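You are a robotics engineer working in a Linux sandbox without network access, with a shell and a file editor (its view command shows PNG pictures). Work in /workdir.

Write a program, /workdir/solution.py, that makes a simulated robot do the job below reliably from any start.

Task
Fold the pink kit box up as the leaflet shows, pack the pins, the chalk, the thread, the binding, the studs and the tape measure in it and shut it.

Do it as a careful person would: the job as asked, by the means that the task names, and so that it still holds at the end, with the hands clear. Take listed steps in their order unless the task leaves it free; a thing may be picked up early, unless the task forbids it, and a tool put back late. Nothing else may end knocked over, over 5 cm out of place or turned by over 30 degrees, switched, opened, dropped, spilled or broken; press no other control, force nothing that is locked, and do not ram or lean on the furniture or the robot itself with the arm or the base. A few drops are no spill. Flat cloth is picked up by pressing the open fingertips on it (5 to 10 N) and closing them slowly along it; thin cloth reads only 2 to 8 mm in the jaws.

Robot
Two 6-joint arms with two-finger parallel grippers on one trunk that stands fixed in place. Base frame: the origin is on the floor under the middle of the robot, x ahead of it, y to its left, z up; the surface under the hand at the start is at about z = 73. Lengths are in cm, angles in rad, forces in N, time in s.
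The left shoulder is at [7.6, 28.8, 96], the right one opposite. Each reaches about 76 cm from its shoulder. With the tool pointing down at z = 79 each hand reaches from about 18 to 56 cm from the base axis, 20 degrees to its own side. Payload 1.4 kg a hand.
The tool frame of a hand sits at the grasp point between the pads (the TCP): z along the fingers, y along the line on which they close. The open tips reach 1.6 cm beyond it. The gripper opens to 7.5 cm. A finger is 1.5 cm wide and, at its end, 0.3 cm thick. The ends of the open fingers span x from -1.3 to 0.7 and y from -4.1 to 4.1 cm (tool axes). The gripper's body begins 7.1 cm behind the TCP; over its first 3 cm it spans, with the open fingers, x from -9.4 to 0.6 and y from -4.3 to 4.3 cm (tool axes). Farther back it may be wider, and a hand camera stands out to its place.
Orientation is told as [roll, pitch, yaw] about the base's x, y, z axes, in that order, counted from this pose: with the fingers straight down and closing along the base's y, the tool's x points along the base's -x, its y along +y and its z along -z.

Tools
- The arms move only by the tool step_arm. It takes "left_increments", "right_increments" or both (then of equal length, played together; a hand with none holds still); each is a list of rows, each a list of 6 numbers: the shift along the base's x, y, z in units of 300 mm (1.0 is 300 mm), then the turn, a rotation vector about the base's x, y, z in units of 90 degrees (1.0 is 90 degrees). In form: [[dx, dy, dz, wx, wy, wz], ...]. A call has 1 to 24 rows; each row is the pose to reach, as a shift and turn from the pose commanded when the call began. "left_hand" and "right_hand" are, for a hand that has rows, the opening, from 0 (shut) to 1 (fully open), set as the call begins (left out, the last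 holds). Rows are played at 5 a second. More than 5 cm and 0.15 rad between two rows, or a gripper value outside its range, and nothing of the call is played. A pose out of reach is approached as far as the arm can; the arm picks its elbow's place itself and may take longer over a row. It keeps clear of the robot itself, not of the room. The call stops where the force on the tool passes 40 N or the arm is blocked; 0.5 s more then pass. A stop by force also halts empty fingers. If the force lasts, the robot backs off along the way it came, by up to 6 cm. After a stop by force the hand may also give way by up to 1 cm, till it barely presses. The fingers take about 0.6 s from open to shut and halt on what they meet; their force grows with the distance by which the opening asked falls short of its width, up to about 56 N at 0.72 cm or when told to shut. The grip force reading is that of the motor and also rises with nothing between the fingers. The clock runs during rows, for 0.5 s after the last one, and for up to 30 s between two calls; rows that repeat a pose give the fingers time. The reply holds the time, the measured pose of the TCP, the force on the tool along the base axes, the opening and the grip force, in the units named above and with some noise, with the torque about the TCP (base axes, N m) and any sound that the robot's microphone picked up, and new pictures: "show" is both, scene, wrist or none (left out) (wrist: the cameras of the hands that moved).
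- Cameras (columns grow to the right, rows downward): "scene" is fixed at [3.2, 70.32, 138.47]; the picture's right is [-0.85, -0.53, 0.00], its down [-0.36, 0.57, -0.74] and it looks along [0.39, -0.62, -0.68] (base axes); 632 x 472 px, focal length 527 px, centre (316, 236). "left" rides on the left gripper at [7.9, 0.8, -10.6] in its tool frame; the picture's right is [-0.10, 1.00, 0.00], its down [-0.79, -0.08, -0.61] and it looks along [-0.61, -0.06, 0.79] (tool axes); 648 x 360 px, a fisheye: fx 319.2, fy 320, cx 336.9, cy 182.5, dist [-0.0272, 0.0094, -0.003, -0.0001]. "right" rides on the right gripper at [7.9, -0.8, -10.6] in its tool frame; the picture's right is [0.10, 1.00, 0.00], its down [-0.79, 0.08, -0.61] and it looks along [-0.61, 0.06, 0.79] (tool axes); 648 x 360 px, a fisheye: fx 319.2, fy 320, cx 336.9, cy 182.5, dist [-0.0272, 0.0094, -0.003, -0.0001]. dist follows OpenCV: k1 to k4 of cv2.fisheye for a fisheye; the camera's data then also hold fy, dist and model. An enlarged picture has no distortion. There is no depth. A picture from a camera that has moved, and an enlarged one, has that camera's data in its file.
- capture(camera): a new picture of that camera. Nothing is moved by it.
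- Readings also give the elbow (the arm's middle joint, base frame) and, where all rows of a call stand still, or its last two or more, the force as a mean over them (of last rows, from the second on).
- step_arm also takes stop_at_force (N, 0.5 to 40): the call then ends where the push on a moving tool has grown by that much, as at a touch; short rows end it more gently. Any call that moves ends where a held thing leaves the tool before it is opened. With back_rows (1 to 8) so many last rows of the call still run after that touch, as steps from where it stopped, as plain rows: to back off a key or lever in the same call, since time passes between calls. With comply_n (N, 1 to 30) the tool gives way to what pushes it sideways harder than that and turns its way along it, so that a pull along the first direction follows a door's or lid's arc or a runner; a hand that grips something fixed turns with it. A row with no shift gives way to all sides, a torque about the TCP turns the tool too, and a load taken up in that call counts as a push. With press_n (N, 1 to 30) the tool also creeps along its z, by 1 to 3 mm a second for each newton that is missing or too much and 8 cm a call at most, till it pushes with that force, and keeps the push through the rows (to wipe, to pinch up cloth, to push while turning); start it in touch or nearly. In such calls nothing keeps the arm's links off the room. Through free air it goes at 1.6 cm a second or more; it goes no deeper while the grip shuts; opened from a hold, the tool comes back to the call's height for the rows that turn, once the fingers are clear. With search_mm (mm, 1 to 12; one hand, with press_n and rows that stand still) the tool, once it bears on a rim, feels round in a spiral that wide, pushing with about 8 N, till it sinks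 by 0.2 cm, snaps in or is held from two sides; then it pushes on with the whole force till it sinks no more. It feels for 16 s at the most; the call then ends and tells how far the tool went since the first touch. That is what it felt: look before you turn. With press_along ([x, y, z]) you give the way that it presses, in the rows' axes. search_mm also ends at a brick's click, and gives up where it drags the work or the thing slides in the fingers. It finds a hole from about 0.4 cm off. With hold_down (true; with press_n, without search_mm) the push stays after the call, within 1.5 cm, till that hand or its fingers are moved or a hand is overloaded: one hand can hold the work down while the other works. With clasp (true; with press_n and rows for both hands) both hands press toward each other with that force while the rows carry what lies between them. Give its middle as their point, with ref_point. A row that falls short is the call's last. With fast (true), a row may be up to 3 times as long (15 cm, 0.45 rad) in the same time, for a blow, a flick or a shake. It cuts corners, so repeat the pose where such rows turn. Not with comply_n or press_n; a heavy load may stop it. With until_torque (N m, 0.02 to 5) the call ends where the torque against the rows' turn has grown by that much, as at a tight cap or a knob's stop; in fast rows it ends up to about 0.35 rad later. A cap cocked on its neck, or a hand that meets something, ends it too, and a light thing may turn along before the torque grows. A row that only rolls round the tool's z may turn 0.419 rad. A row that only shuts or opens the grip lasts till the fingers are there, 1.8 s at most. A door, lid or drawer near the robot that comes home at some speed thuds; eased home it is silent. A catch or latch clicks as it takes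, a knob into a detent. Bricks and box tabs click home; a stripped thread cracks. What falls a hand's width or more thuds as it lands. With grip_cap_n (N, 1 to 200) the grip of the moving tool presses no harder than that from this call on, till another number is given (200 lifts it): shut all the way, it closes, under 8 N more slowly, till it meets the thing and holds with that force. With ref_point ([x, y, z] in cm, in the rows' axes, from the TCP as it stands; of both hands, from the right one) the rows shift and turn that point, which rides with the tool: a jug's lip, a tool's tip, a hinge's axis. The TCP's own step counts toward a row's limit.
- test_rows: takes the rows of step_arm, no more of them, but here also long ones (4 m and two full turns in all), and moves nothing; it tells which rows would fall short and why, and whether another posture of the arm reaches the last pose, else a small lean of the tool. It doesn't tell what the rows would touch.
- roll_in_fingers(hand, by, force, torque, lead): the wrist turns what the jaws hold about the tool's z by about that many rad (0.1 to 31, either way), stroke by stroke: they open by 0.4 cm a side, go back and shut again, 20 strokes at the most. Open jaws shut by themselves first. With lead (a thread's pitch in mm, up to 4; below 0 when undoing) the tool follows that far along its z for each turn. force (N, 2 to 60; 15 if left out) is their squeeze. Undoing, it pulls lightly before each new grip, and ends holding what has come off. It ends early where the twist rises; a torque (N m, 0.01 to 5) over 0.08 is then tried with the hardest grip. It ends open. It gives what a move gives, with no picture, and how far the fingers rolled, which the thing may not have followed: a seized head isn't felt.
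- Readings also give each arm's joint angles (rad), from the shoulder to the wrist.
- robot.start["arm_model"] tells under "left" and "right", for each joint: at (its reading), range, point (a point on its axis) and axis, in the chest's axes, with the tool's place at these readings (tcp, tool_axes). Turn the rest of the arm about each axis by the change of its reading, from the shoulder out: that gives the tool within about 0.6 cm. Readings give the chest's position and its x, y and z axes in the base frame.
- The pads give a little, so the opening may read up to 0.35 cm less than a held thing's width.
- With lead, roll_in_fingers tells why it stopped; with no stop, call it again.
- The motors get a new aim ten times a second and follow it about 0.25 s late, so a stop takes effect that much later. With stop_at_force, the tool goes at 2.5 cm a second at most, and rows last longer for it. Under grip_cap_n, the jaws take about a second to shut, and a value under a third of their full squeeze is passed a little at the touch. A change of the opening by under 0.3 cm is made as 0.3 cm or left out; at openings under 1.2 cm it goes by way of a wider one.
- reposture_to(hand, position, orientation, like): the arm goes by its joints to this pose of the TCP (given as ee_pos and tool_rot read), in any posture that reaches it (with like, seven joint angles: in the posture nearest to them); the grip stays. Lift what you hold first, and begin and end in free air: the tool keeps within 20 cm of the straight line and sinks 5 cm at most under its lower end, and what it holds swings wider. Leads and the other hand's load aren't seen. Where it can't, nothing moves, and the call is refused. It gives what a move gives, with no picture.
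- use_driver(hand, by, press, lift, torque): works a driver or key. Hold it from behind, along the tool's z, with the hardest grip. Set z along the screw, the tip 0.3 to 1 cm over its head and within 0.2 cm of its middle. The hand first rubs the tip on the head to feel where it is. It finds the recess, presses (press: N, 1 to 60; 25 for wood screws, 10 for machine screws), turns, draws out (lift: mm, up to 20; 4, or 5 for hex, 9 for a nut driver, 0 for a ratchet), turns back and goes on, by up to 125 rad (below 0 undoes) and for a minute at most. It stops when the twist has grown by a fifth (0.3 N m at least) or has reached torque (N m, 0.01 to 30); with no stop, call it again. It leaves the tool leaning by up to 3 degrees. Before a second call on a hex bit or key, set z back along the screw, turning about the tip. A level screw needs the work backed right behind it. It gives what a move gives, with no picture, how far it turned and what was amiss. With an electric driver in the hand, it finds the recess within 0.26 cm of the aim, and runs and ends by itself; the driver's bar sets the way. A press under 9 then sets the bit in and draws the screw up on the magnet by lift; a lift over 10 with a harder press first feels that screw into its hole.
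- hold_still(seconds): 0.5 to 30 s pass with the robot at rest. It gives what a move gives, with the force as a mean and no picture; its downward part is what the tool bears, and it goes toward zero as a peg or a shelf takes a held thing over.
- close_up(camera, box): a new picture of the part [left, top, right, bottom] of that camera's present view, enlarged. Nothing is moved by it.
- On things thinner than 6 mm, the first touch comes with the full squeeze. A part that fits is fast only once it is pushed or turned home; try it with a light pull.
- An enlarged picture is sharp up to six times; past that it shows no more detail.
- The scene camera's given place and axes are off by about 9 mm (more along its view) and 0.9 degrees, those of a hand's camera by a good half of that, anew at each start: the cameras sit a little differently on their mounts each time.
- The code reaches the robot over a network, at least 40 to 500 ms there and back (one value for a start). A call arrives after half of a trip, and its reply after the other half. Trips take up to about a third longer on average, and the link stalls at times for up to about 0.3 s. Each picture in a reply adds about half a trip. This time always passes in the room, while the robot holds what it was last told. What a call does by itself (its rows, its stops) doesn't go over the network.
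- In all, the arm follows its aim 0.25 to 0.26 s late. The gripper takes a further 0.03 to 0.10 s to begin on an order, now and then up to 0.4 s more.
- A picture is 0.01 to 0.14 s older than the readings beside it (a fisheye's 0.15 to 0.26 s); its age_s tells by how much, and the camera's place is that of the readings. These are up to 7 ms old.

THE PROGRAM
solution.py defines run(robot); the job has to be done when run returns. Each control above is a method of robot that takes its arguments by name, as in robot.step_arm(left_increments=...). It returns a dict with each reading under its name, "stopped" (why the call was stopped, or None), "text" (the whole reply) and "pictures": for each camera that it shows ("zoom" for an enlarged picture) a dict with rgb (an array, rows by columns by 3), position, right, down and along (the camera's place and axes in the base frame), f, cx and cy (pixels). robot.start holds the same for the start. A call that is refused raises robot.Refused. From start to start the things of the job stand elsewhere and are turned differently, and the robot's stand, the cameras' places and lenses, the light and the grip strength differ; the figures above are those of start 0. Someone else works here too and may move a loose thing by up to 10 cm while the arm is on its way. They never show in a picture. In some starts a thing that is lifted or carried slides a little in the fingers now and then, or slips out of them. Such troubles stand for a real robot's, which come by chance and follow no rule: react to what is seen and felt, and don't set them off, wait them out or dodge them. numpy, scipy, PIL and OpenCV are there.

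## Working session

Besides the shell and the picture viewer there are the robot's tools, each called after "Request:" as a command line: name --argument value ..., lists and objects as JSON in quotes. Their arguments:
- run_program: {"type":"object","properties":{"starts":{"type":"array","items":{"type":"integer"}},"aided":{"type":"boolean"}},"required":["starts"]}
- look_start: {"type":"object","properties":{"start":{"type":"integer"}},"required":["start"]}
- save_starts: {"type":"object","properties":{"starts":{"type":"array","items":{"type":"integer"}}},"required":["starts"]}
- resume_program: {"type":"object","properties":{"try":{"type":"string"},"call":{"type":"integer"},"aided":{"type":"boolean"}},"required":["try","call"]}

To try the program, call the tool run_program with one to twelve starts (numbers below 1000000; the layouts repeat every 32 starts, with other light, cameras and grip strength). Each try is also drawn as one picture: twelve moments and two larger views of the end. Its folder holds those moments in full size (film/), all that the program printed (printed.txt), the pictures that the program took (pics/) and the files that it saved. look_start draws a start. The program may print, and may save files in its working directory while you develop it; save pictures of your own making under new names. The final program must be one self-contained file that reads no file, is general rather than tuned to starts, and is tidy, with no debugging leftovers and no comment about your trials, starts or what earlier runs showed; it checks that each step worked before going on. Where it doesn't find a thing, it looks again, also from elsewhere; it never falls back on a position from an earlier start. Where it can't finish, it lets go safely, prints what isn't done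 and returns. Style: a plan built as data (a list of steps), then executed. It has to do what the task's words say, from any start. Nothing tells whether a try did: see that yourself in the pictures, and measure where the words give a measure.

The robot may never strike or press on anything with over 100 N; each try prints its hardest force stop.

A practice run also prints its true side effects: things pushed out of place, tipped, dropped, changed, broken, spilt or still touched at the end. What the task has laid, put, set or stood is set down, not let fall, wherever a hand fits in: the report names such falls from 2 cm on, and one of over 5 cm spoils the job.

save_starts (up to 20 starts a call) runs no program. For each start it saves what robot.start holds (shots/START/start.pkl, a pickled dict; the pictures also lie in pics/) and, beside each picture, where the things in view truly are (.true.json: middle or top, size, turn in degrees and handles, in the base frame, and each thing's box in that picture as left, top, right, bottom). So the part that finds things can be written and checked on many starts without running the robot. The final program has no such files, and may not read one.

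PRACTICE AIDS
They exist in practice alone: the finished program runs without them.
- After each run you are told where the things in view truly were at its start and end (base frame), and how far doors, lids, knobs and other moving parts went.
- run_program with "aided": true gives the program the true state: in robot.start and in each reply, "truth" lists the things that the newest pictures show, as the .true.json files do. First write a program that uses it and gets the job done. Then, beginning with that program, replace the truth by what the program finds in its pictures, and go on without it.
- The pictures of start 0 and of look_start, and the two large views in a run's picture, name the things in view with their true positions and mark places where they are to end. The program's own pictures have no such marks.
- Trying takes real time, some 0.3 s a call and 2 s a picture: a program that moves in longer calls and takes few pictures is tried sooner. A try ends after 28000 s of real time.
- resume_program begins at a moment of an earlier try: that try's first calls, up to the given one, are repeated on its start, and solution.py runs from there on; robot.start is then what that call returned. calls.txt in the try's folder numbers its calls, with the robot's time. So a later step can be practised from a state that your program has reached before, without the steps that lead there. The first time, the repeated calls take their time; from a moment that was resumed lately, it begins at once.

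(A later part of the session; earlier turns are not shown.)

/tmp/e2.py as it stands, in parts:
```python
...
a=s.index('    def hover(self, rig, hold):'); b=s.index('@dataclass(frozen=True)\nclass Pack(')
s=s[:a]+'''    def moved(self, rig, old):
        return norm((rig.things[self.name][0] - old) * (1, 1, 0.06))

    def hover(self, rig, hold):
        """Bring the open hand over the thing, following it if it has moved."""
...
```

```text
truly, parts that move: pink kit box right front ear turns from 90 (shut) to 0 (open) degrees: -0 at the start, -18.4 to 154.8 on the way, 89.6 at the end; pink kit box wall top turns from 90 (shut) to 0 (open) degrees: -0 at the start, -0.6 to 82.2 on the way, 80.9 at the end; pink kit box inner wall turns from 90 (shut) to 0 (open) degrees: -0 at the start, -0 to 126 on the way, 98.2 at the end; pink kit box front wall turns from 90 (shut) to 0 (open) degrees: -0 at the start, -0.3 to 90.6 on the way, 89.5 at the end; pink kit box right side turns from 90 (shut) to 0 (open) degrees: 0 at the start, 0 to 144.1 on the way, 89.5 at the end; pink kit box left front ear turns from 90 (shut) to 0 (open) degrees: -0 at the start, -14.2 to 147.4 on the way, 89.6 at the end; pink kit box right back ear turns from 90 (shut) to 0 (open) degrees: 0 at the start, -18.8 to 153.9 on the way, 89.7 at the end; pink kit box left back ear turns from 90 (shut) to 0 (open) degrees: 0 at the start, -14.5 to 146 on the way, 89.4 at the end
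While lifting the right side: stopped in row 6 (left hand): the force on the tool passed its limit at 40 N (the readings are from after the stop); the commanded pose is now the measured one
While packing the thread: the thread lay elsewhere
The box is folded, packed and shut.

start 138: the program ran to its end; ended at 1655 s after 678 calls; force stops 0; side effects: none; picture: runs/112_start138/film.png
truly, at the start (base frame, cm): pink kit box middle [41.5, 18.7, 73.1], turned -75.0 degrees; pins middle [55.8, -4.3, 74.8], turned -77.0 degrees; pink kit box inside top [41.7, 18.7, 73.3], turned -75.0 degrees; chalk middle [48.5, -15.2, 74.7], turned -87.0 degrees; thread middle [38.0, -7.3, 74.8], turned -73.0 degrees; binding middle [39.6, -16.7, 74.8], turned -84.0 degrees; studs middle [57.4, -13.7, 74.8], turned -81.0 degrees; tape measure middle [46.9, -6.0, 74.8], turned -81.0 degrees; pink kit box front wall middle [31.3, 15.9, 73.1], turned to -0.0 degrees (shut 90.0, open 0.0); pink kit box wall top middle [28.7, 15.2, 73.1], turned to -0.0 degrees (shut 90.0, open 0.0); pink kit box right front ear middle [34.6, 3.3, 73.1], turned to -0.0 degrees (shut 90.0, open 0.0); pink kit box inner wall middle [26.1, 14.5, 73.1], turned to -0.0 degrees (shut 90.0, open 0.0); pink kit box right side middle [44.9, 6.1, 73.1], turned to 0.0 degrees (shut 90.0, open 0.0); pink kit box left front ear middle [27.7, 28.5, 73.1], turned to -0.0 degrees (shut 90.0, open 0.0); pink kit box left side middle [38.1, 31.3, 73.1], turned to 0.0 degrees (shut 90.0, open 0.0); pink kit box back wall middle [51.7, 21.4, 73.1], turned to -0.0 degrees (shut 90.0, open 0.0)
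truly, at the end (base frame, cm): pink kit box middle [32.9, 11.8, 73.1], turned 10.0 degrees; pink kit box back wall middle [31.4, 20.0, 75.6], turned to 87.5 degrees (shut 90.0, open 0.0); pink kit box lid middle [32.8, 12.5, 77.8], turned to 93.9 degrees (shut 90.0, open 0.0); pink kit box right lid wing middle [42.8, 14.1, 75.9], turned to 93.1 degrees (shut 90.0, open 0.0); pink kit box right side middle [43.4, 13.7, 75.6], turned to 89.5 degrees (shut 90.0, open 0.0); pink kit box left back ear middle [23.7, 18.1, 75.6], turned to 89.5 degrees (shut 90.0, open 0.0); pink kit box wall top middle [34.3, 4.1, 78.0], turned to 81.2 degrees (shut 90.0, open 0.0); small work board middle [47.7, -10.5, 73.4], turned -80.0 degrees; pink kit box left lid wing middle [22.8, 10.5, 75.9], turned to 91.9 degrees (shut 90.0, open 0.0); pink kit box inner wall middle [34.2, 4.5, 75.7], turned to 97.8 degrees (shut 90.0, open 0.0); pink kit box left side middle [22.4, 9.9, 75.6], turned to 89.5 degrees (shut 90.0, open 0.0); pink kit box front wall middle [34.4, 3.8, 75.6], turned to 89.5 degrees (shut 90.0, open 0.0)
truly, parts that move: pink kit box front wall turns from 90 (shut) to 0 (open) degrees: -0 at the start, -0.2 to 90.6 on the way, 89.5 at the end; pink kit box wall top turns from 90 (shut) to 0 (open) degrees: -0 at the start, -0.2 to 82.5 on the way, 81.2 at the end; pink kit box right front ear turns from 90 (shut) to 0 (open) degrees: -0 at the start, -19.3 to 154.5 on the way, 89.6 at the end; pink kit box inner wall turns from 90 (shut) to 0 (open) degrees: -0 at the start, -0 to 125.9 on the way, 97.8 at the end; pink kit box right side turns from 90 (shut) to 0 (open) degrees: 0 at the start, 0 to 144.5 on the way, 89.5 at the end; pink kit box left front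 ear turns from 90 (shut) to 0 (open) degrees: -0 at the start, -15 to 147 on the way, 89.6 at the end; pink kit box left side turns from 90 (shut) to 0 (open) degrees: 0 at the start, 0 to 143.2 on the way, 89.5 at the end; pink kit box back wall turns from 90 (shut) to 0 (open) degrees: -0 at the start, -1.7 to 90.5 on the way, 87.5 at the end
While packing the studs: the studs lay elsewhere
The box is folded, packed and shut.

start 139: the program ran to its end; ended at 2204 s after 802 calls; force stops 0; side effects: none; picture: runs/112_start139/film.png
truly, at the start (base frame, cm): pink kit box middle [41.1, 19.3, 73.1], turned -90.0 degrees; pins middle [37.9, -5.5, 74.8], turned -9.0 degrees; pink kit box inside top [41.2, 19.3, 73.3], turned -90.0 degrees; chalk middle [45.2, -16.4, 74.7], turned -19.0 degrees; thread middle [33.8, -23.0, 74.8], turned -5.0 degrees; binding middle [43.1, -25.2, 74.8], turned -16.0 degrees; studs middle [47.2, -7.7, 74.8], turned -13.0 degrees; tape measure middle [36.0, -14.3, 74.8], turned -13.0 degrees; small work board middle [40.5, -15.3, 73.4], turned -13.0 degrees; pink kit box right front ear middle [30.4, 6.2, 73.1], turned to -0.0 degrees (shut 90.0, open 0.0); pink kit box front wall middle [30.5, 19.2, 73.1], turned to -0.0 degrees (shut 90.0, open 0.0); pink kit box wall top middle [27.8, 19.2, 73.1], turned to -0.0 degrees (shut 90.0, open 0.0); pink kit box right side middle [41.1, 6.2, 73.1], turned to 0.0 degrees (shut 90.0, open 0.0); pink kit box inner wall middle [25.1, 19.2, 73.1], turned to -0.0 degrees (shut 90.0, open 0.0); pink kit box right back ear middle [51.6, 6.2, 73.1], turned to 0.0 degrees (shut 90.0, open 0.0); pink kit box back wall middle [51.6, 19.3, 73.1], turned to -0.0 degrees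 (shut 90.0, open 0.0)
truly, at the end (base frame, cm): pink kit box middle [36.0, 13.9, 73.1], turned 12.0 degrees; pins middle [31.3, 8.3, 74.2], turned 104.0 degrees; pink kit box inside top [35.9, 14.1, 73.3], turned 12.0 degrees; chalk middle [41.7, 16.2, 74.1], turned 96.0 degrees; thread middle [42.1, 10.9, 74.2], turned 96.0 degrees; binding middle [28.6, 13.2, 74.2], turned 104.0 degrees; studs middle [36.7, 10.6, 74.2], turned 149.0 degrees; tape measure middle [35.2, 17.8, 74.2], turned 59.0 degrees; pink kit box lid flap middle [34.1, 22.5, 90.7], turned to 65.3 degrees (shut 90.0, open 0.0); pink kit box right lid wing middle [43.7, 25.6, 82.6], turned to 93.8 degrees (shut 90.0, open 0.0); pink kit box lid middle [33.5, 25.3, 82.5], turned to 75.3 degrees (shut 90.0, open 0.0); pink kit box left lid wing middle [24.0, 21.3, 82.6], turned to 93.9 degrees (shut 90.0, open 0.0); pink kit box right back ear middle [42.1, 23.2, 75.6], turned to 92.1 degrees (shut 90.0, open 0.0); pink kit box back wall middle [33.7, 24.1, 74.1], turned to 21.9 degrees (shut 90.0, open 0.0); pink kit box right side middle [46.4, 16.2, 75.6], turned to 88.7 degrees (shut 90.0, open 0.0); pink kit box left back ear middle [26.4, 20.0, 75.6], turned to 86.4 degrees (shut 90.0, open 0.0)
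truly, parts that move: pink kit box right front ear turns from 90 (shut) to 0 (open) degrees: -0 at the start, -17 to 154.4 on the way, 89.6 at the end; pink kit box front wall turns from 90 (shut) to 0 (open) degrees: -0 at the start, -0.2 to 90.6 on the way, 89.5 at the end; pink kit box wall top turns from 90 (shut) to 0 (open) degrees: -0 at the start, -0.5 to 83.6 on the way, 79.9 at the end; pink kit box right side turns from 90 (shut) to 0 (open) degrees: 0 at the start, 0 to 143.6 on the way, 88.7 at the end; pink kit box inner wall turns from 90 (shut) to 0 (open) degrees: -0 at the start, -0.1 to 126.9 on the way, 99.1 at the end; pink kit box right back ear turns from 90 (shut) to 0 (open) degrees: 0 at the start, -17.4 to 154 on the way, 92.1 at the end; pink kit box back wall turns from 90 (shut) to 0 (open) degrees: -0 at the start, -1.3 to 42.4 on the way, 21.9 at the end; pink kit box left side turns from 90 (shut) to 0 (open) degrees: 0 at the start, 0 to 143.4 on the way, 88.7 at the end
While shutting the lid: there is no place at which it can be done
Not done: shutting the lid

start 140: the program ran to its end; ended at 1644 s after 647 calls; force stops 0; side effects: none; picture: runs/112_start140/film.png
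truly, at the start (base frame, cm): pink kit box middle [43.1, 24.2, 73.1], turned 11.0 degrees; pins middle [50.1, -30.8, 74.8], turned 154.0 degrees; pink kit box inside top [43.0, 24.4, 73.3], turned 11.0 degrees; chalk middle [46.2, -18.2, 74.7], turned 144.0 degrees; thread middle [59.1, -15.2, 74.8], turned 158.0 degrees; binding middle [50.7, -10.4, 74.8], turned 147.0 degrees; studs middle [41.8, -26.0, 74.8], turned 150.0 degrees; tape measure middle [54.4, -22.9, 74.8], turned 150.0 degrees; pink kit box left front ear middle [32.4, 11.1, 73.1], turned to -0.0 degrees (shut 90.0, open 0.0); pink kit box wall top middle [45.7, 11.2, 73.1], turned to -0.0 degrees (shut 90.0, open 0.0); pink kit box left side middle [30.3, 21.6, 73.1], turned to 0.0 degrees (shut 90.0, open 0.0); pink kit box inner wall middle [46.2, 8.6, 73.1], turned to -0.0 degrees (shut 90.0, open 0.0); pink kit box front wall middle [45.2, 13.9, 73.1], turned to -0.0 degrees (shut 90.0, open 0.0); small work board middle [50.4, -20.6, 73.4], turned 150.0 degrees; pink kit box left back ear middle [28.2, 31.9, 73.1], turned to 0.0 degrees (shut 90.0, open 0.0); pink kit box right front ear middle [58.0, 16.3, 73.1], turned to -0.0 degrees (shut 90.0, open 0.0)
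truly, at the end (base frame, cm): pink kit box middle [34.0, 1.9, 73.1], turned 6.0 degrees; small work board middle [50.4, -20.6, 73.4], turned 150.0 degrees; pink kit box back wall middle [33.2, 10.2, 75.6], turned to 87.4 degrees (shut 90.0, open 0.0); pink kit box wall top middle [34.7, -5.9, 78.0], turned to 83.0 degrees (shut 90.0, open 0.0); pink kit box front wall middle [34.8, -6.2, 75.6], turned to 89.4 degrees (shut 90.0, open 0.0); pink kit box inner wall middle [34.7, -5.5, 75.7], turned to 96.1 degrees (shut 90.0, open 0.0); pink kit box lid middle [33.9, 2.6, 77.9], turned to 93.1 degrees (shut 90.0, open 0.0); pink kit box lid flap middle [34.6, -5.1, 75.9], turned to 86.6 degrees (shut 90.0, open 0.0); pink kit box left back ear middle [25.3, 9.0, 75.6], turned to 89.4 degrees (shut 90.0, open 0.0); pink kit box right lid wing middle [44.0, 3.3, 76.0], turned to 92.5 degrees (shut 90.0, open 0.0); pink kit box right side middle [44.6, 3.0, 75.6], turned to 89.9 degrees (shut 90.0, open 0.0)
truly, parts that move: pink kit box left front ear turns from 90 (shut) to 0 (open) degrees: -0 at the start, -17.6 to 147.4 on the way, 89.6 at the end; pink kit box wall top turns from 90 (shut) to 0 (open) degrees: -0 at the start, -1.1 to 84.3 on the way, 83 at the end; pink kit box left side turns from 90 (shut) to 0 (open) degrees: 0 at the start, 0 to 143.8 on the way, 89.3 at the end; pink kit box inner wall turns from 90 (shut) to 0 (open) degrees: -0 at the start, -0.1 to 127.5 on the way, 96.1 at the end; pink kit box front wall turns from 90 (shut) to 0 (open) degrees: -0 at the start, -0.4 to 90.6 on the way, 89.4 at the end; pink kit box left back ear turns from 90 (shut) to 0 (open) degrees: 0 at the start, -17.9 to 145.5 on the way, 89.4 at the end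; pink kit box right front ear turns from 90 (shut) to 0 (open) degrees: -0 at the start, -20.2 to 154.9 on the way, 89.6 at the end; pink kit box back wall turns from 90 (shut) to 0 (open) degrees: -0 at the start, -1.4 to 90.5 on the way, 87.4 at the end
While turning in the right back ear: the arm fell short
The box is folded, packed and shut.
```

```bash
cd /workdir; ls runs/112_start130 | head -20; ls runs/112_start130/pics | wc -l; grep -n "" runs/112_start130/calls.txt | tail -50 | cut -c1-160
```

```text
calls.txt
film
film.png
pics
printed.txt
solution.py
328
686:686 1720.8 s step_arm
687:687 1722.2 s step_arm
688:688 1723.9 s step_arm
689:689 1725.3 s step_arm
690:690 1726.9 s step_arm
691:691 1728.3 s step_arm
692:692 1730.4 s step_arm
693:693 1731.8 s step_arm
694:694 1733.5 s step_arm
695:695 1734.8 s step_arm
696:696 1736.5 s step_arm
697:697 1737.8 s step_arm
698:698 1740.0 s step_arm
699:699 1741.3 s step_arm
700:700 1743.0 s step_arm
701:701 1744.4 s step_arm
702:702 1746.0 s step_arm
703:703 1747.4 s step_arm
704:704 1749.5 s step_arm
705:705 1750.9 s step_arm
706:706 1752.6 s step_arm
707:707 1754.0 s step_arm
708:708 1755.7 s step_arm
709:709 1757.0 s step_arm
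710:710 1759.1 s step_arm
711:711 1760.5 s step_arm
712:712 1762.2 s step_arm
713:713 1763.6 s step_arm
714:714 1765.3 s step_arm
715:715 1766.7 s step_arm
716:716 1768.8 s step_arm
717:717 1770.2 s step_arm
718:718 1771.9 s step_arm
719:719 1773.2 s step_arm
720:720 1774.9 s step_arm
721:721 1776.3 s step_arm
722:722 1778.4 s step_arm
723:723 1779.7 s step_arm
724:724 1781.5 s step_arm
725:725 1782.9 s step_arm
726:726 1784.6 s step_arm
727:727 1786.0 s step_arm
728:728 1788.1 s step_arm
729:729 1789.5 s step_arm
730:730 1791.3 s step_arm
731:731 1792.6 s step_arm
732:732 1794.3 s step_arm
733:733 1795.7 s step_arm
734:734 1797.5 s step_arm
735:735 1798.8 s step_arm
```

View /workdir/runs/112_start130/film.png

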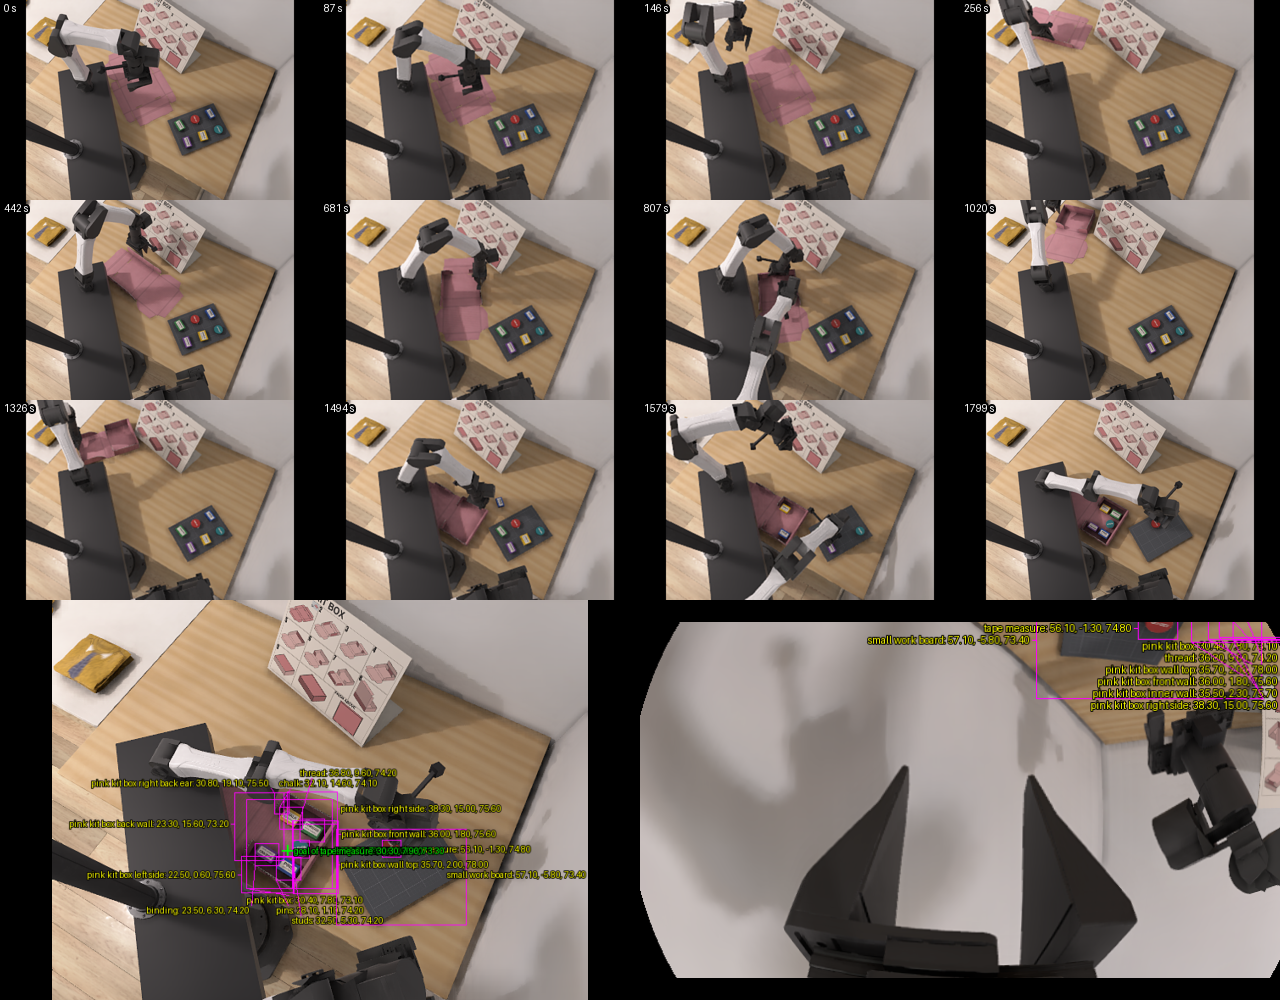

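View /workdir/runs/112_start139/film.png

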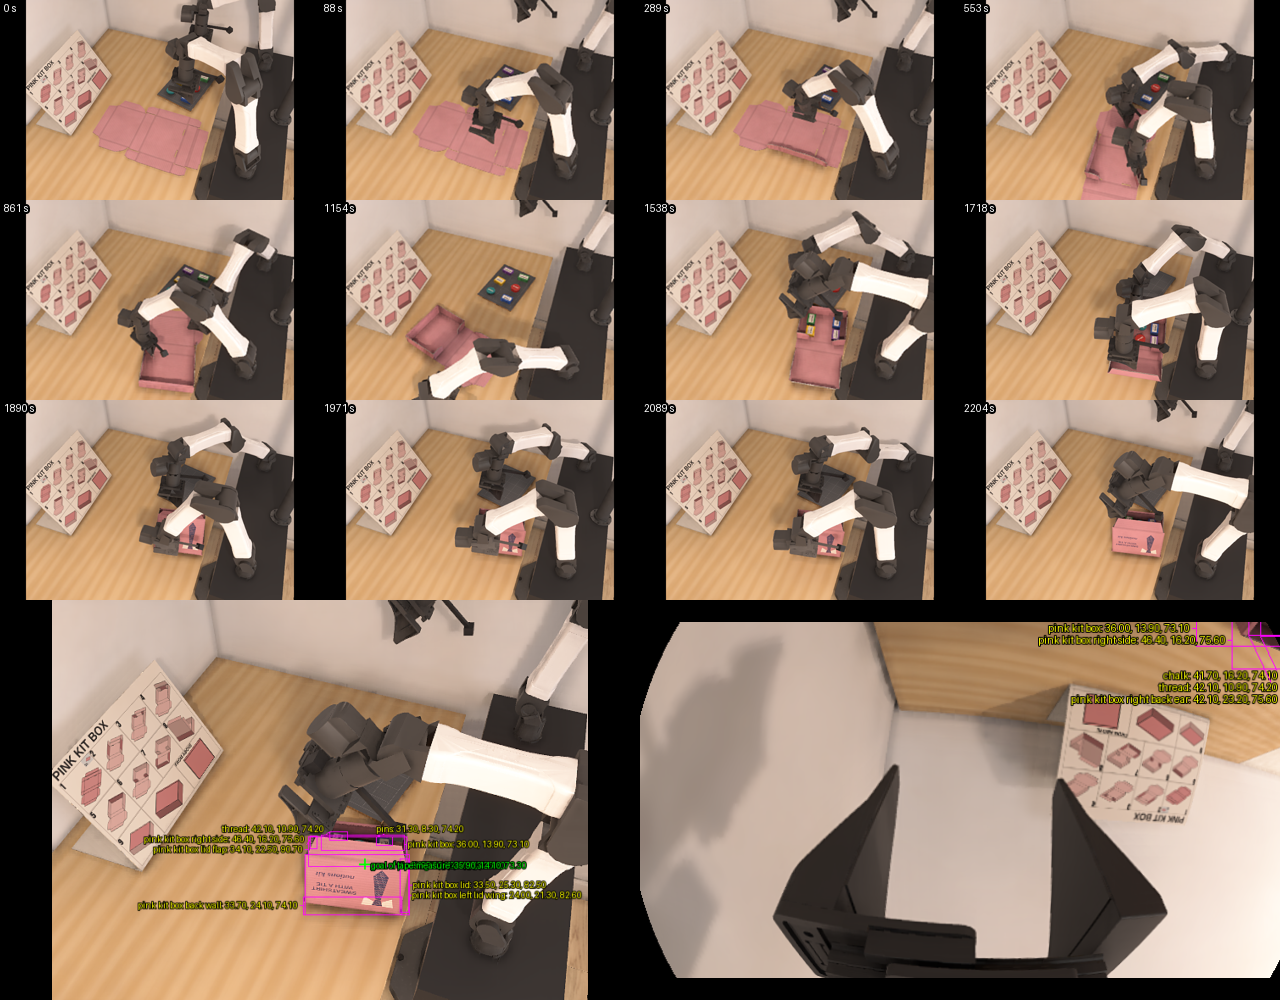

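```bash
cd /workdir; cat pt; cat pz; ls runs/112_start139/pics | grep png | tail -70 | tr '\n' ' '; ls runs/112_start139/film; awk '$2>1640' runs/112_start139/calls.txt | head -90 | awk '{printf "%s %s %s | ", $1,$2,substr($4,1,4)}'
```

```text
#!/usr/bin/env python3
# pt RUN t... : tile the captures nearest these robot times (whole runs only)
import sys,glob,subprocess,os
d=glob.glob('/workdir/runs/'+sys.argv[1].replace('_','_start'))[0]
T=[float(l.split()[1]) for l in open(d+'/calls.txt') if 'capture' in l or 'close_up' in l]; F=[f for f in sorted(glob.glob(d+'/pics/*.png'),key=lambda f:int(f.split('/')[-1].split('_')[0])) if '/000_' not in f]
T=T[-len(F):]; c=[F[min(range(len(T)),key=lambda k:abs(T[k]-float(a)))] for a in sys.argv[2:]]; print(len(T),len(F),[f.split('/')[-1] for f in c]); subprocess.run(['/workdir/pz',*c])
#!/usr/bin/env python3
# pz FILE... : tile any pictures into /tmp/a.png (2 or 3 a row)
import sys,cv2,os,numpy as np
if os.path.exists('/tmp/a.png'): os.remove('/tmp/a.png')
ims=[]; n=int(os.environ.get('N',2)); W=int(os.environ.get('S',640))
for f in sys.argv[1:]:
    i=cv2.imread(f); H=W*3//4; s=min(W/i.shape[1],H/len(i)); i=cv2.resize(i,None,fx=s,fy=s,interpolation=cv2.INTER_AREA)[:H,:W]; i=cv2.copyMakeBorder(i,0,H-len(i),0,W-i.shape[1],0); cv2.putText(i,f.split('/')[-1][:-4],(5,20),0,.6,(0,255,0),2); ims.append(i)
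ims+=[0*ims[0]]*(-len(ims)%n); cv2.imwrite('/tmp/a.png',np.vstack([np.hstack(ims[i:i+n]) for i in range(0,len(ims),n)]))
572_right.png 576_right.png 580_right.png 585_right.png 586_right.png 591_left.png 592_scene.png 596_right.png 600_right.png 605_right.png 610_right.png 611_right.png 613_right.png 617_right.png 622_right.png 627_right.png 628_right.png 632_right.png 636_right.png 641_right.png 646_right.png 647_right.png 651_left.png 655_left.png 659_left.png 660_scene.png 665_left.png 666_left.png 668_left.png 669_scene.png 679_left.png 680_scene.png 682_left.png 683_scene.png 693_left.png 694_scene.png 697_right.png 701_left.png 711_left.png 712_scene.png 721_right.png 722_scene.png 725_right.png 734_right.png 735_scene.png 754_right.png 755_left.png 756_scene.png 759_right.png 768_right.png 769_scene.png 770_scene.png 789_right.png 790_left.png 791_scene.png 792_scene.png 795_right.png 796_scene.png 805_right.png 806_scene.png 807_scene.png 826_right.png 827_left.png 828_scene.png 829_scene.png 837_left.png 841_left.png 846_right.png 849_right.png 852_scene.png 00_0s.png
01_88s.png
02_289s.png
03_553s.png
04_861s.png
05_1154s.png
06_1538s.png
07_1718s.png
08_1890s.png
09_1971s.png
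10_2089s.png
11_2204s.png
631 1646.8 step | 632 1647.1 capt | 633 1647.6 capt | 634 1649.3 step | 635 1651.7 step | 636 1653.4 step | 637 1655.2 step | 638 1656.6 step | 639 1658.1 step | 640 1659.3 step | 641 1661.1 step | 642 1662.8 step | 643 1663.1 capt | 644 1663.5 capt | 645 1668.2 step | 646 1672.8 step | 647 1673.0 capt | 648 1675.1 step | 649 1679.2 step | 650 1683.7 step | 651 1683.9 capt | 652 1685.7 step | 653 1688.1 step | 654 1689.2 step | 655 1691.2 step | 656 1695.2 step | 657 1710.9 hold | 658 1714.1 step | 659 1715.7 step | 660 1717.5 step | 661 1717.7 capt | 662 1718.1 capt | 663 1721.1 step | 664 1723.3 step | 665 1728.9 step | 666 1733.9 step | 667 1746.7 hold | 668 1750.3 step | 669 1752.2 step | 670 1754.8 step | 671 1755.1 capt | 672 1755.5 capt | 673 1761.0 step | 674 1764.7 step | 675 1764.9 capt | 676 1766.7 step | 677 1768.3 step | 678 1773.1 step | 679 1775.9 step | 680 1781.5 step | 681 1782.5 step | 682 1784.9 step | 683 1786.9 step | 684 1787.1 capt | 685 1787.5 capt | 686 1796.6 step | 687 1798.6 step | 688 1800.4 step | 689 1801.9 step | 690 1803.5 step | 691 1804.9 step | 692 1806.3 step | 693 1808.0 step | 694 1810.0 step | 695 1811.6 step | 696 1813.6 step | 697 1815.3 step | 698 1817.3 step | 699 1818.9 step | 700 1834.6 hold | 701 1837.2 step | 702 1840.1 step | 703 1845.9 hold | 704 1846.2 capt | 705 1846.6 capt | 706 1847.0 capt | 707 1861.9 step | 708 1866.7 step | 709 1866.9 capt | 710 1870.4 step | 711 1872.0 step | 712 1875.6 step | 713 1878.2 step | 714 1883.8 step | 715 1884.8 step | 716 1887.1 step | 717 1889.1 step | 718 1889.4 capt | 719 1889.8 capt | 720 1899.1 capt | 
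```

```bash
cd /workdir/runs/112_start139/pics; N=3 S=540 ../../../pz 647_right.png 697_right.png 701_left.png 711_left.png 712_scene.png 721_right.png 722_scene.png 725_right.png 734_right.png
```

```text
(no output)
```

View /tmp/a.png

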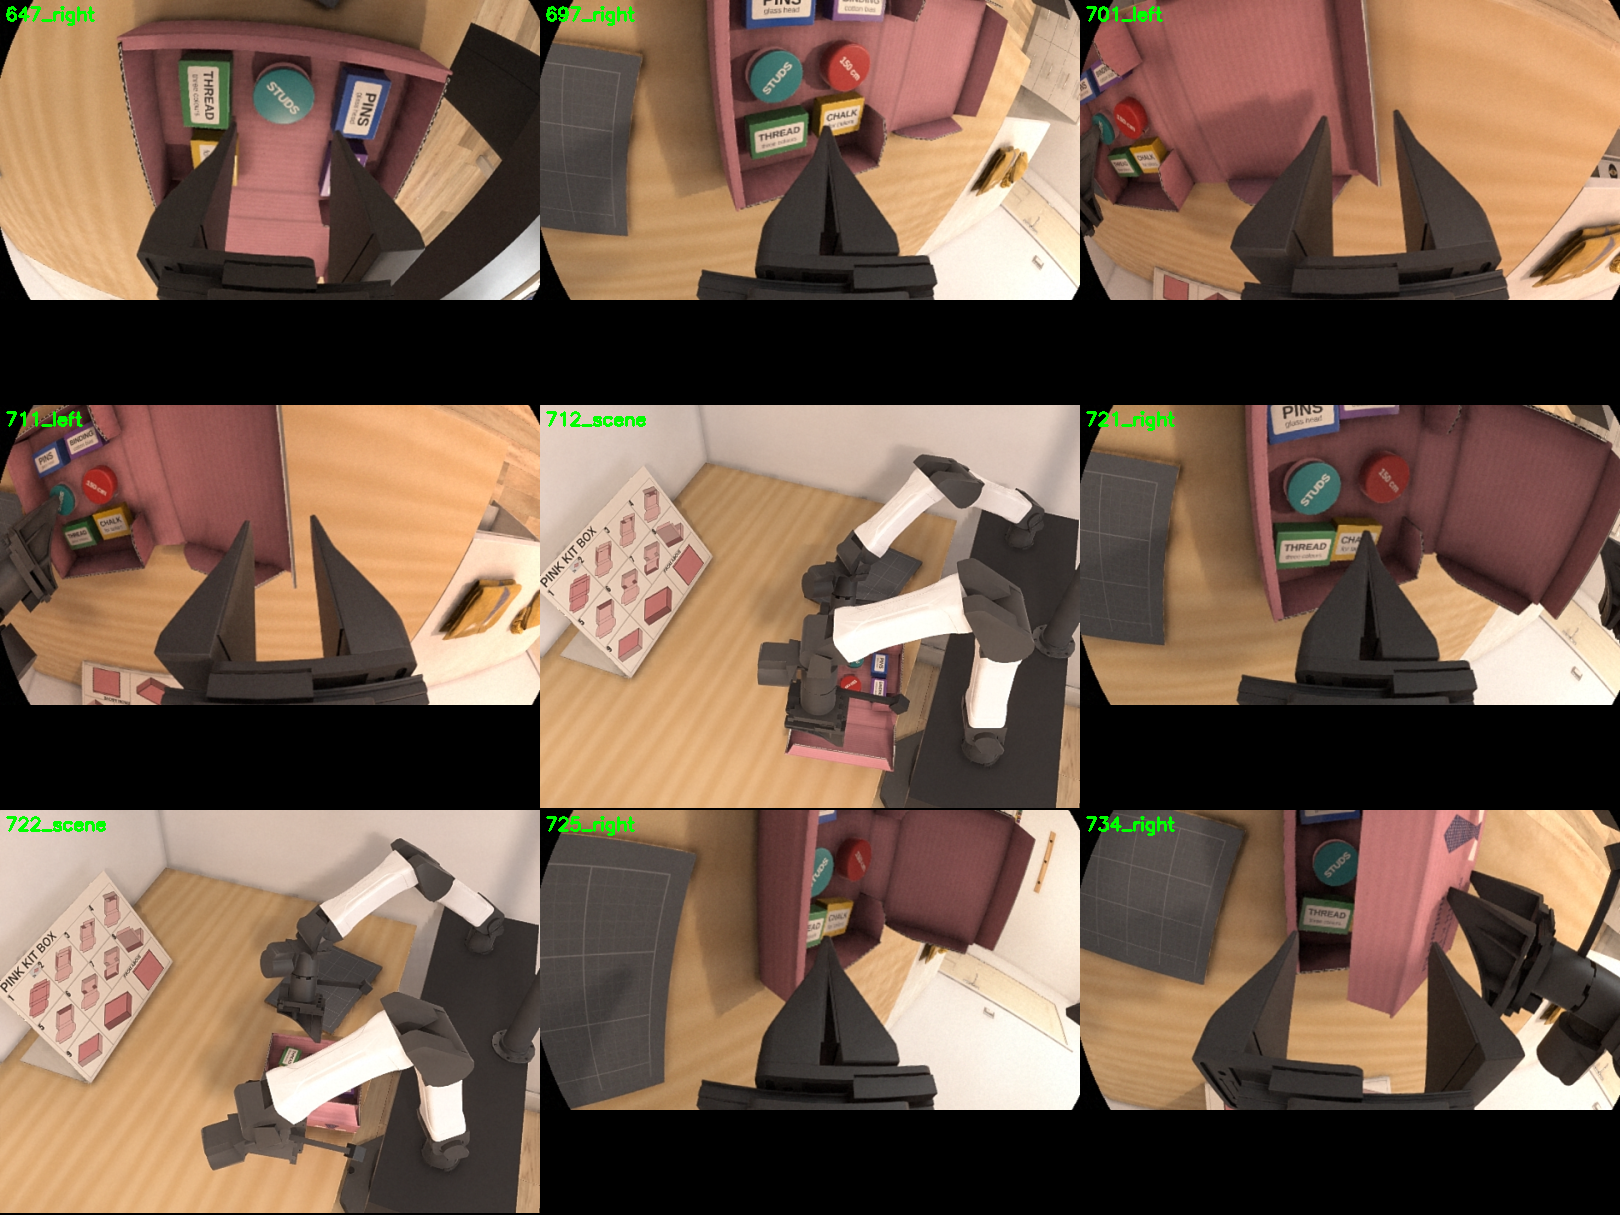

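```bash
cd /workdir/runs/112_start139/pics; python3 - <<'E'
import cv2,numpy as np
def crop(f,b):
    i=cv2.imread(f)[b[1]:b[3],b[0]:b[2]]; i=cv2.resize(i,(520,390),interpolation=cv2.INTER_CUBIC); i=np.clip((i/255.)**.7*255,0,255).astype('u1'); cv2.putText(i,f,(5,20),0,.6,(0,255,0),2); return i
ims=[crop('697_right.png',(340,0,540,150)),crop('701_left.png',(0,0,200,150)),crop('711_left.png',(20,0,220,150)),crop('721_right.png',(360,0,560,150)),crop('725_right.png',(330,0,570,180)),crop('712_scene.png',(290,280,490,430))]
cv2.imwrite('/tmp/a.png',np.vstack([np.hstack(ims[:3]),np.hstack(ims[3:])]))
E
N=3 S=540 ../../../pz 651_left.png 655_left.png 659_left.png 660_scene.png 665_left.png 668_left.png 679_left.png 682_left.png 693_left.png; cp /tmp/a.png /tmp/b.png
python3 - <<'E'
import cv2,numpy as np
def crop(f,b):
    i=cv2.imread(f)[b[1]:b[3],b[0]:b[2]]; i=cv2.resize(i,(520,390),interpolation=cv2.INTER_CUBIC); i=np.clip((i/255.)**.7*255,0,255).astype('u1'); cv2.putText(i,f,(5,20),0,.6,(0,255,0),2); return i
ims=[crop('697_right.png',(340,0,540,150)),crop('701_left.png',(0,0,200,150)),crop('711_left.png',(20,0,220,150)),crop('721_right.png',(360,0,560,150)),crop('725_right.png',(330,0,570,180)),crop('712_scene.png',(290,280,490,430))]
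cv2.imwrite('/tmp/a.png',np.vstack([np.hstack(ims[:3]),np.hstack(ims[3:])]))
E
```

```text
(no output)
```

View /tmp/a.png

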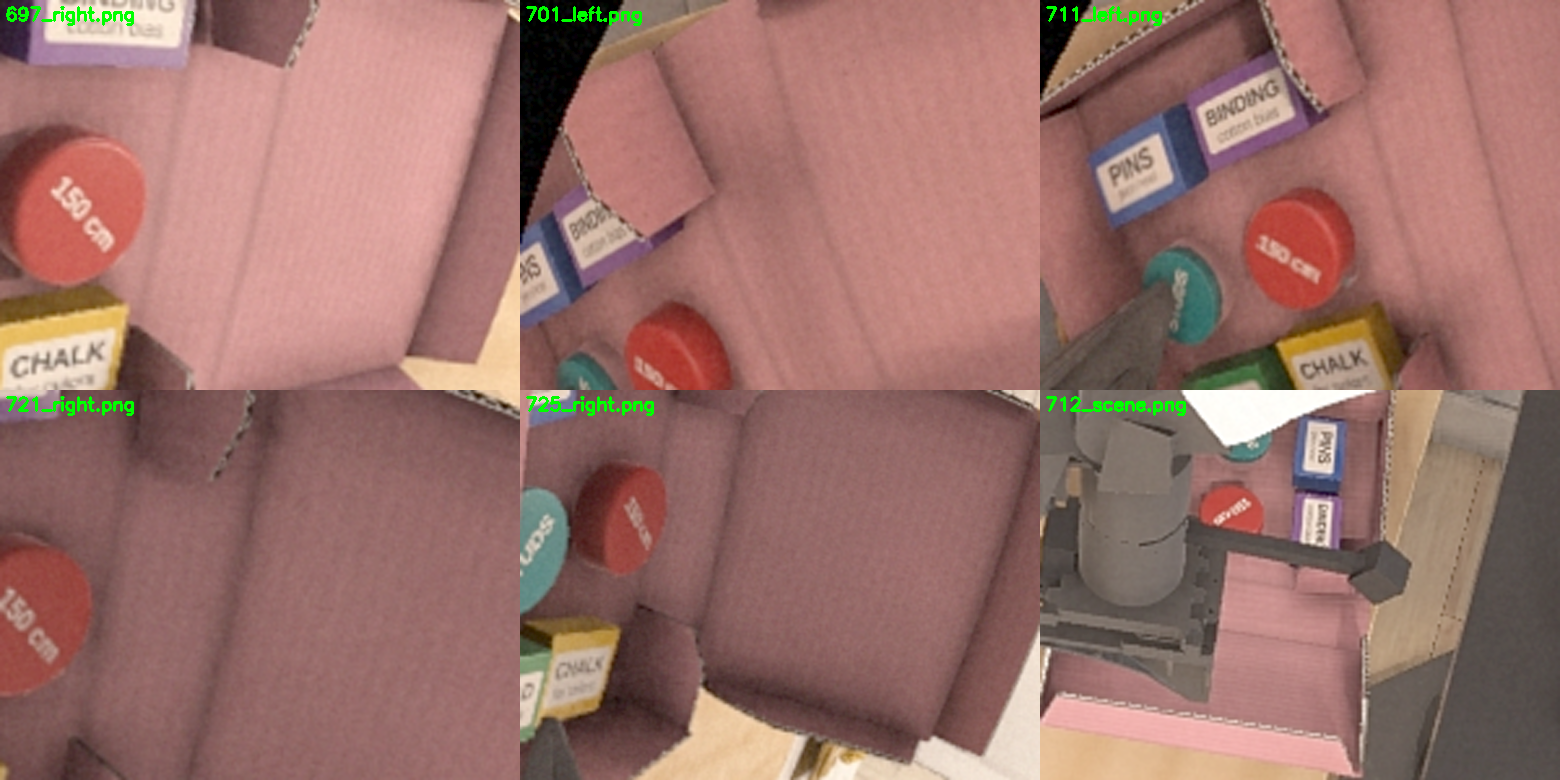

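View /tmp/b.png

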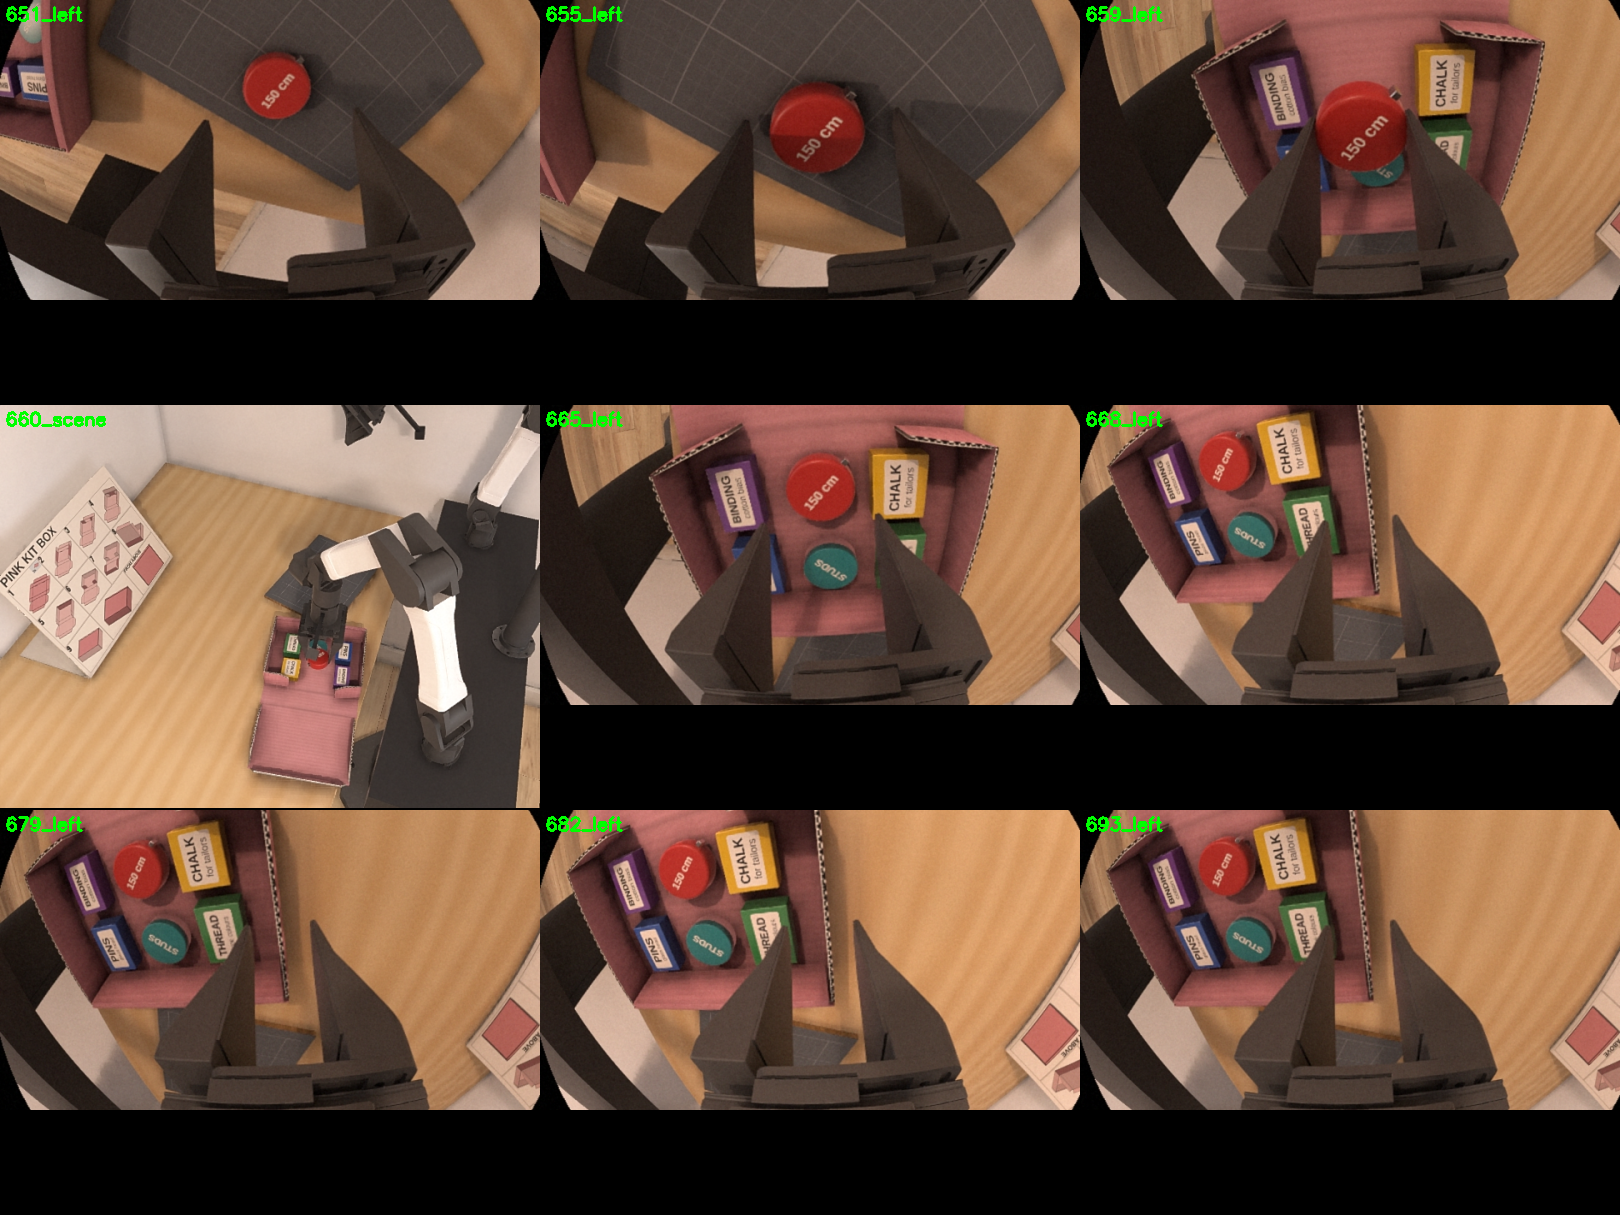

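```bash
cd /workdir/runs/112_start139/pics; ls | grep png | awk -F_ '$1>330 && $1<650' | tr '\n' ' '; grep -n "hold" ../calls.txt | awk '{printf "%s %s | ", $1,$2}'; cat ../printed.txt; cat 659_left.json
```

```text
339_left.png 340_right.png 341_scene.png 346_right.png 351_left.png 364_left.png 365_right.png 369_right.png 375_left.png 387_left.png 389_right.png 392_left.png 403_left.png 404_scene.png 406_left.png 415_left.png 417_left.png 426_left.png 429_left.png 440_left.png 441_scene.png 443_left.png 452_left.png 454_left.png 463_left.png 465_left.png 477_left.png 478_scene.png 480_left.png 490_left.png 491_scene.png 494_left.png 503_left.png 505_left.png 514_left.png 516_left.png 526_left.png 528_left.png 537_left.png 539_left.png 551_left.png 552_scene.png 555_right.png 559_right.png 563_right.png 568_right.png 569_right.png 572_right.png 576_right.png 580_right.png 585_right.png 586_right.png 591_left.png 592_scene.png 596_right.png 600_right.png 605_right.png 610_right.png 611_right.png 613_right.png 617_right.png 622_right.png 627_right.png 628_right.png 632_right.png 636_right.png 641_right.png 646_right.png 647_right.png 70:70 230.8 | 130:130 385.3 | 151:151 447.3 | 186:186 553.1 | 267:267 747.1 | 317:317 877.9 | 339:339 945.6 | 390:390 1086.5 | 426:426 1187.0 | 498:498 1370.2 | 657:657 1710.9 | 667:667 1746.7 | 700:700 1834.6 | 703:703 1845.9 | 735:735 1942.5 | 738:738 1954.2 | 772:772 2076.4 | 775:775 2087.9 | While shutting the lid: there is no place at which it can be done
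Not done: shutting the lid
{"position": [32.93, 22.66, 92.02], "right": [0.9976, 0.0677, 0.0066], "down": [0.0493, -0.7864, 0.6157], "along": [0.0468, -0.614, -0.788], "f": 319.2, "cx": 336.9, "cy": 182.5, "fy": 320.0, "dist": [-0.0272, 0.0094, -0.003, -0.0001], "model": "fisheye", "age_s": 0.205}
```

```bash
cd /workdir/runs/112_start139/pics; N=3 S=540 ../../../pz 364_left.png 387_left.png 389_right.png 392_left.png 403_left.png 441_scene.png 478_scene.png 552_scene.png 592_scene.png 591_left.png 611_right.png 628_right.png
```

```text
(no output)
```

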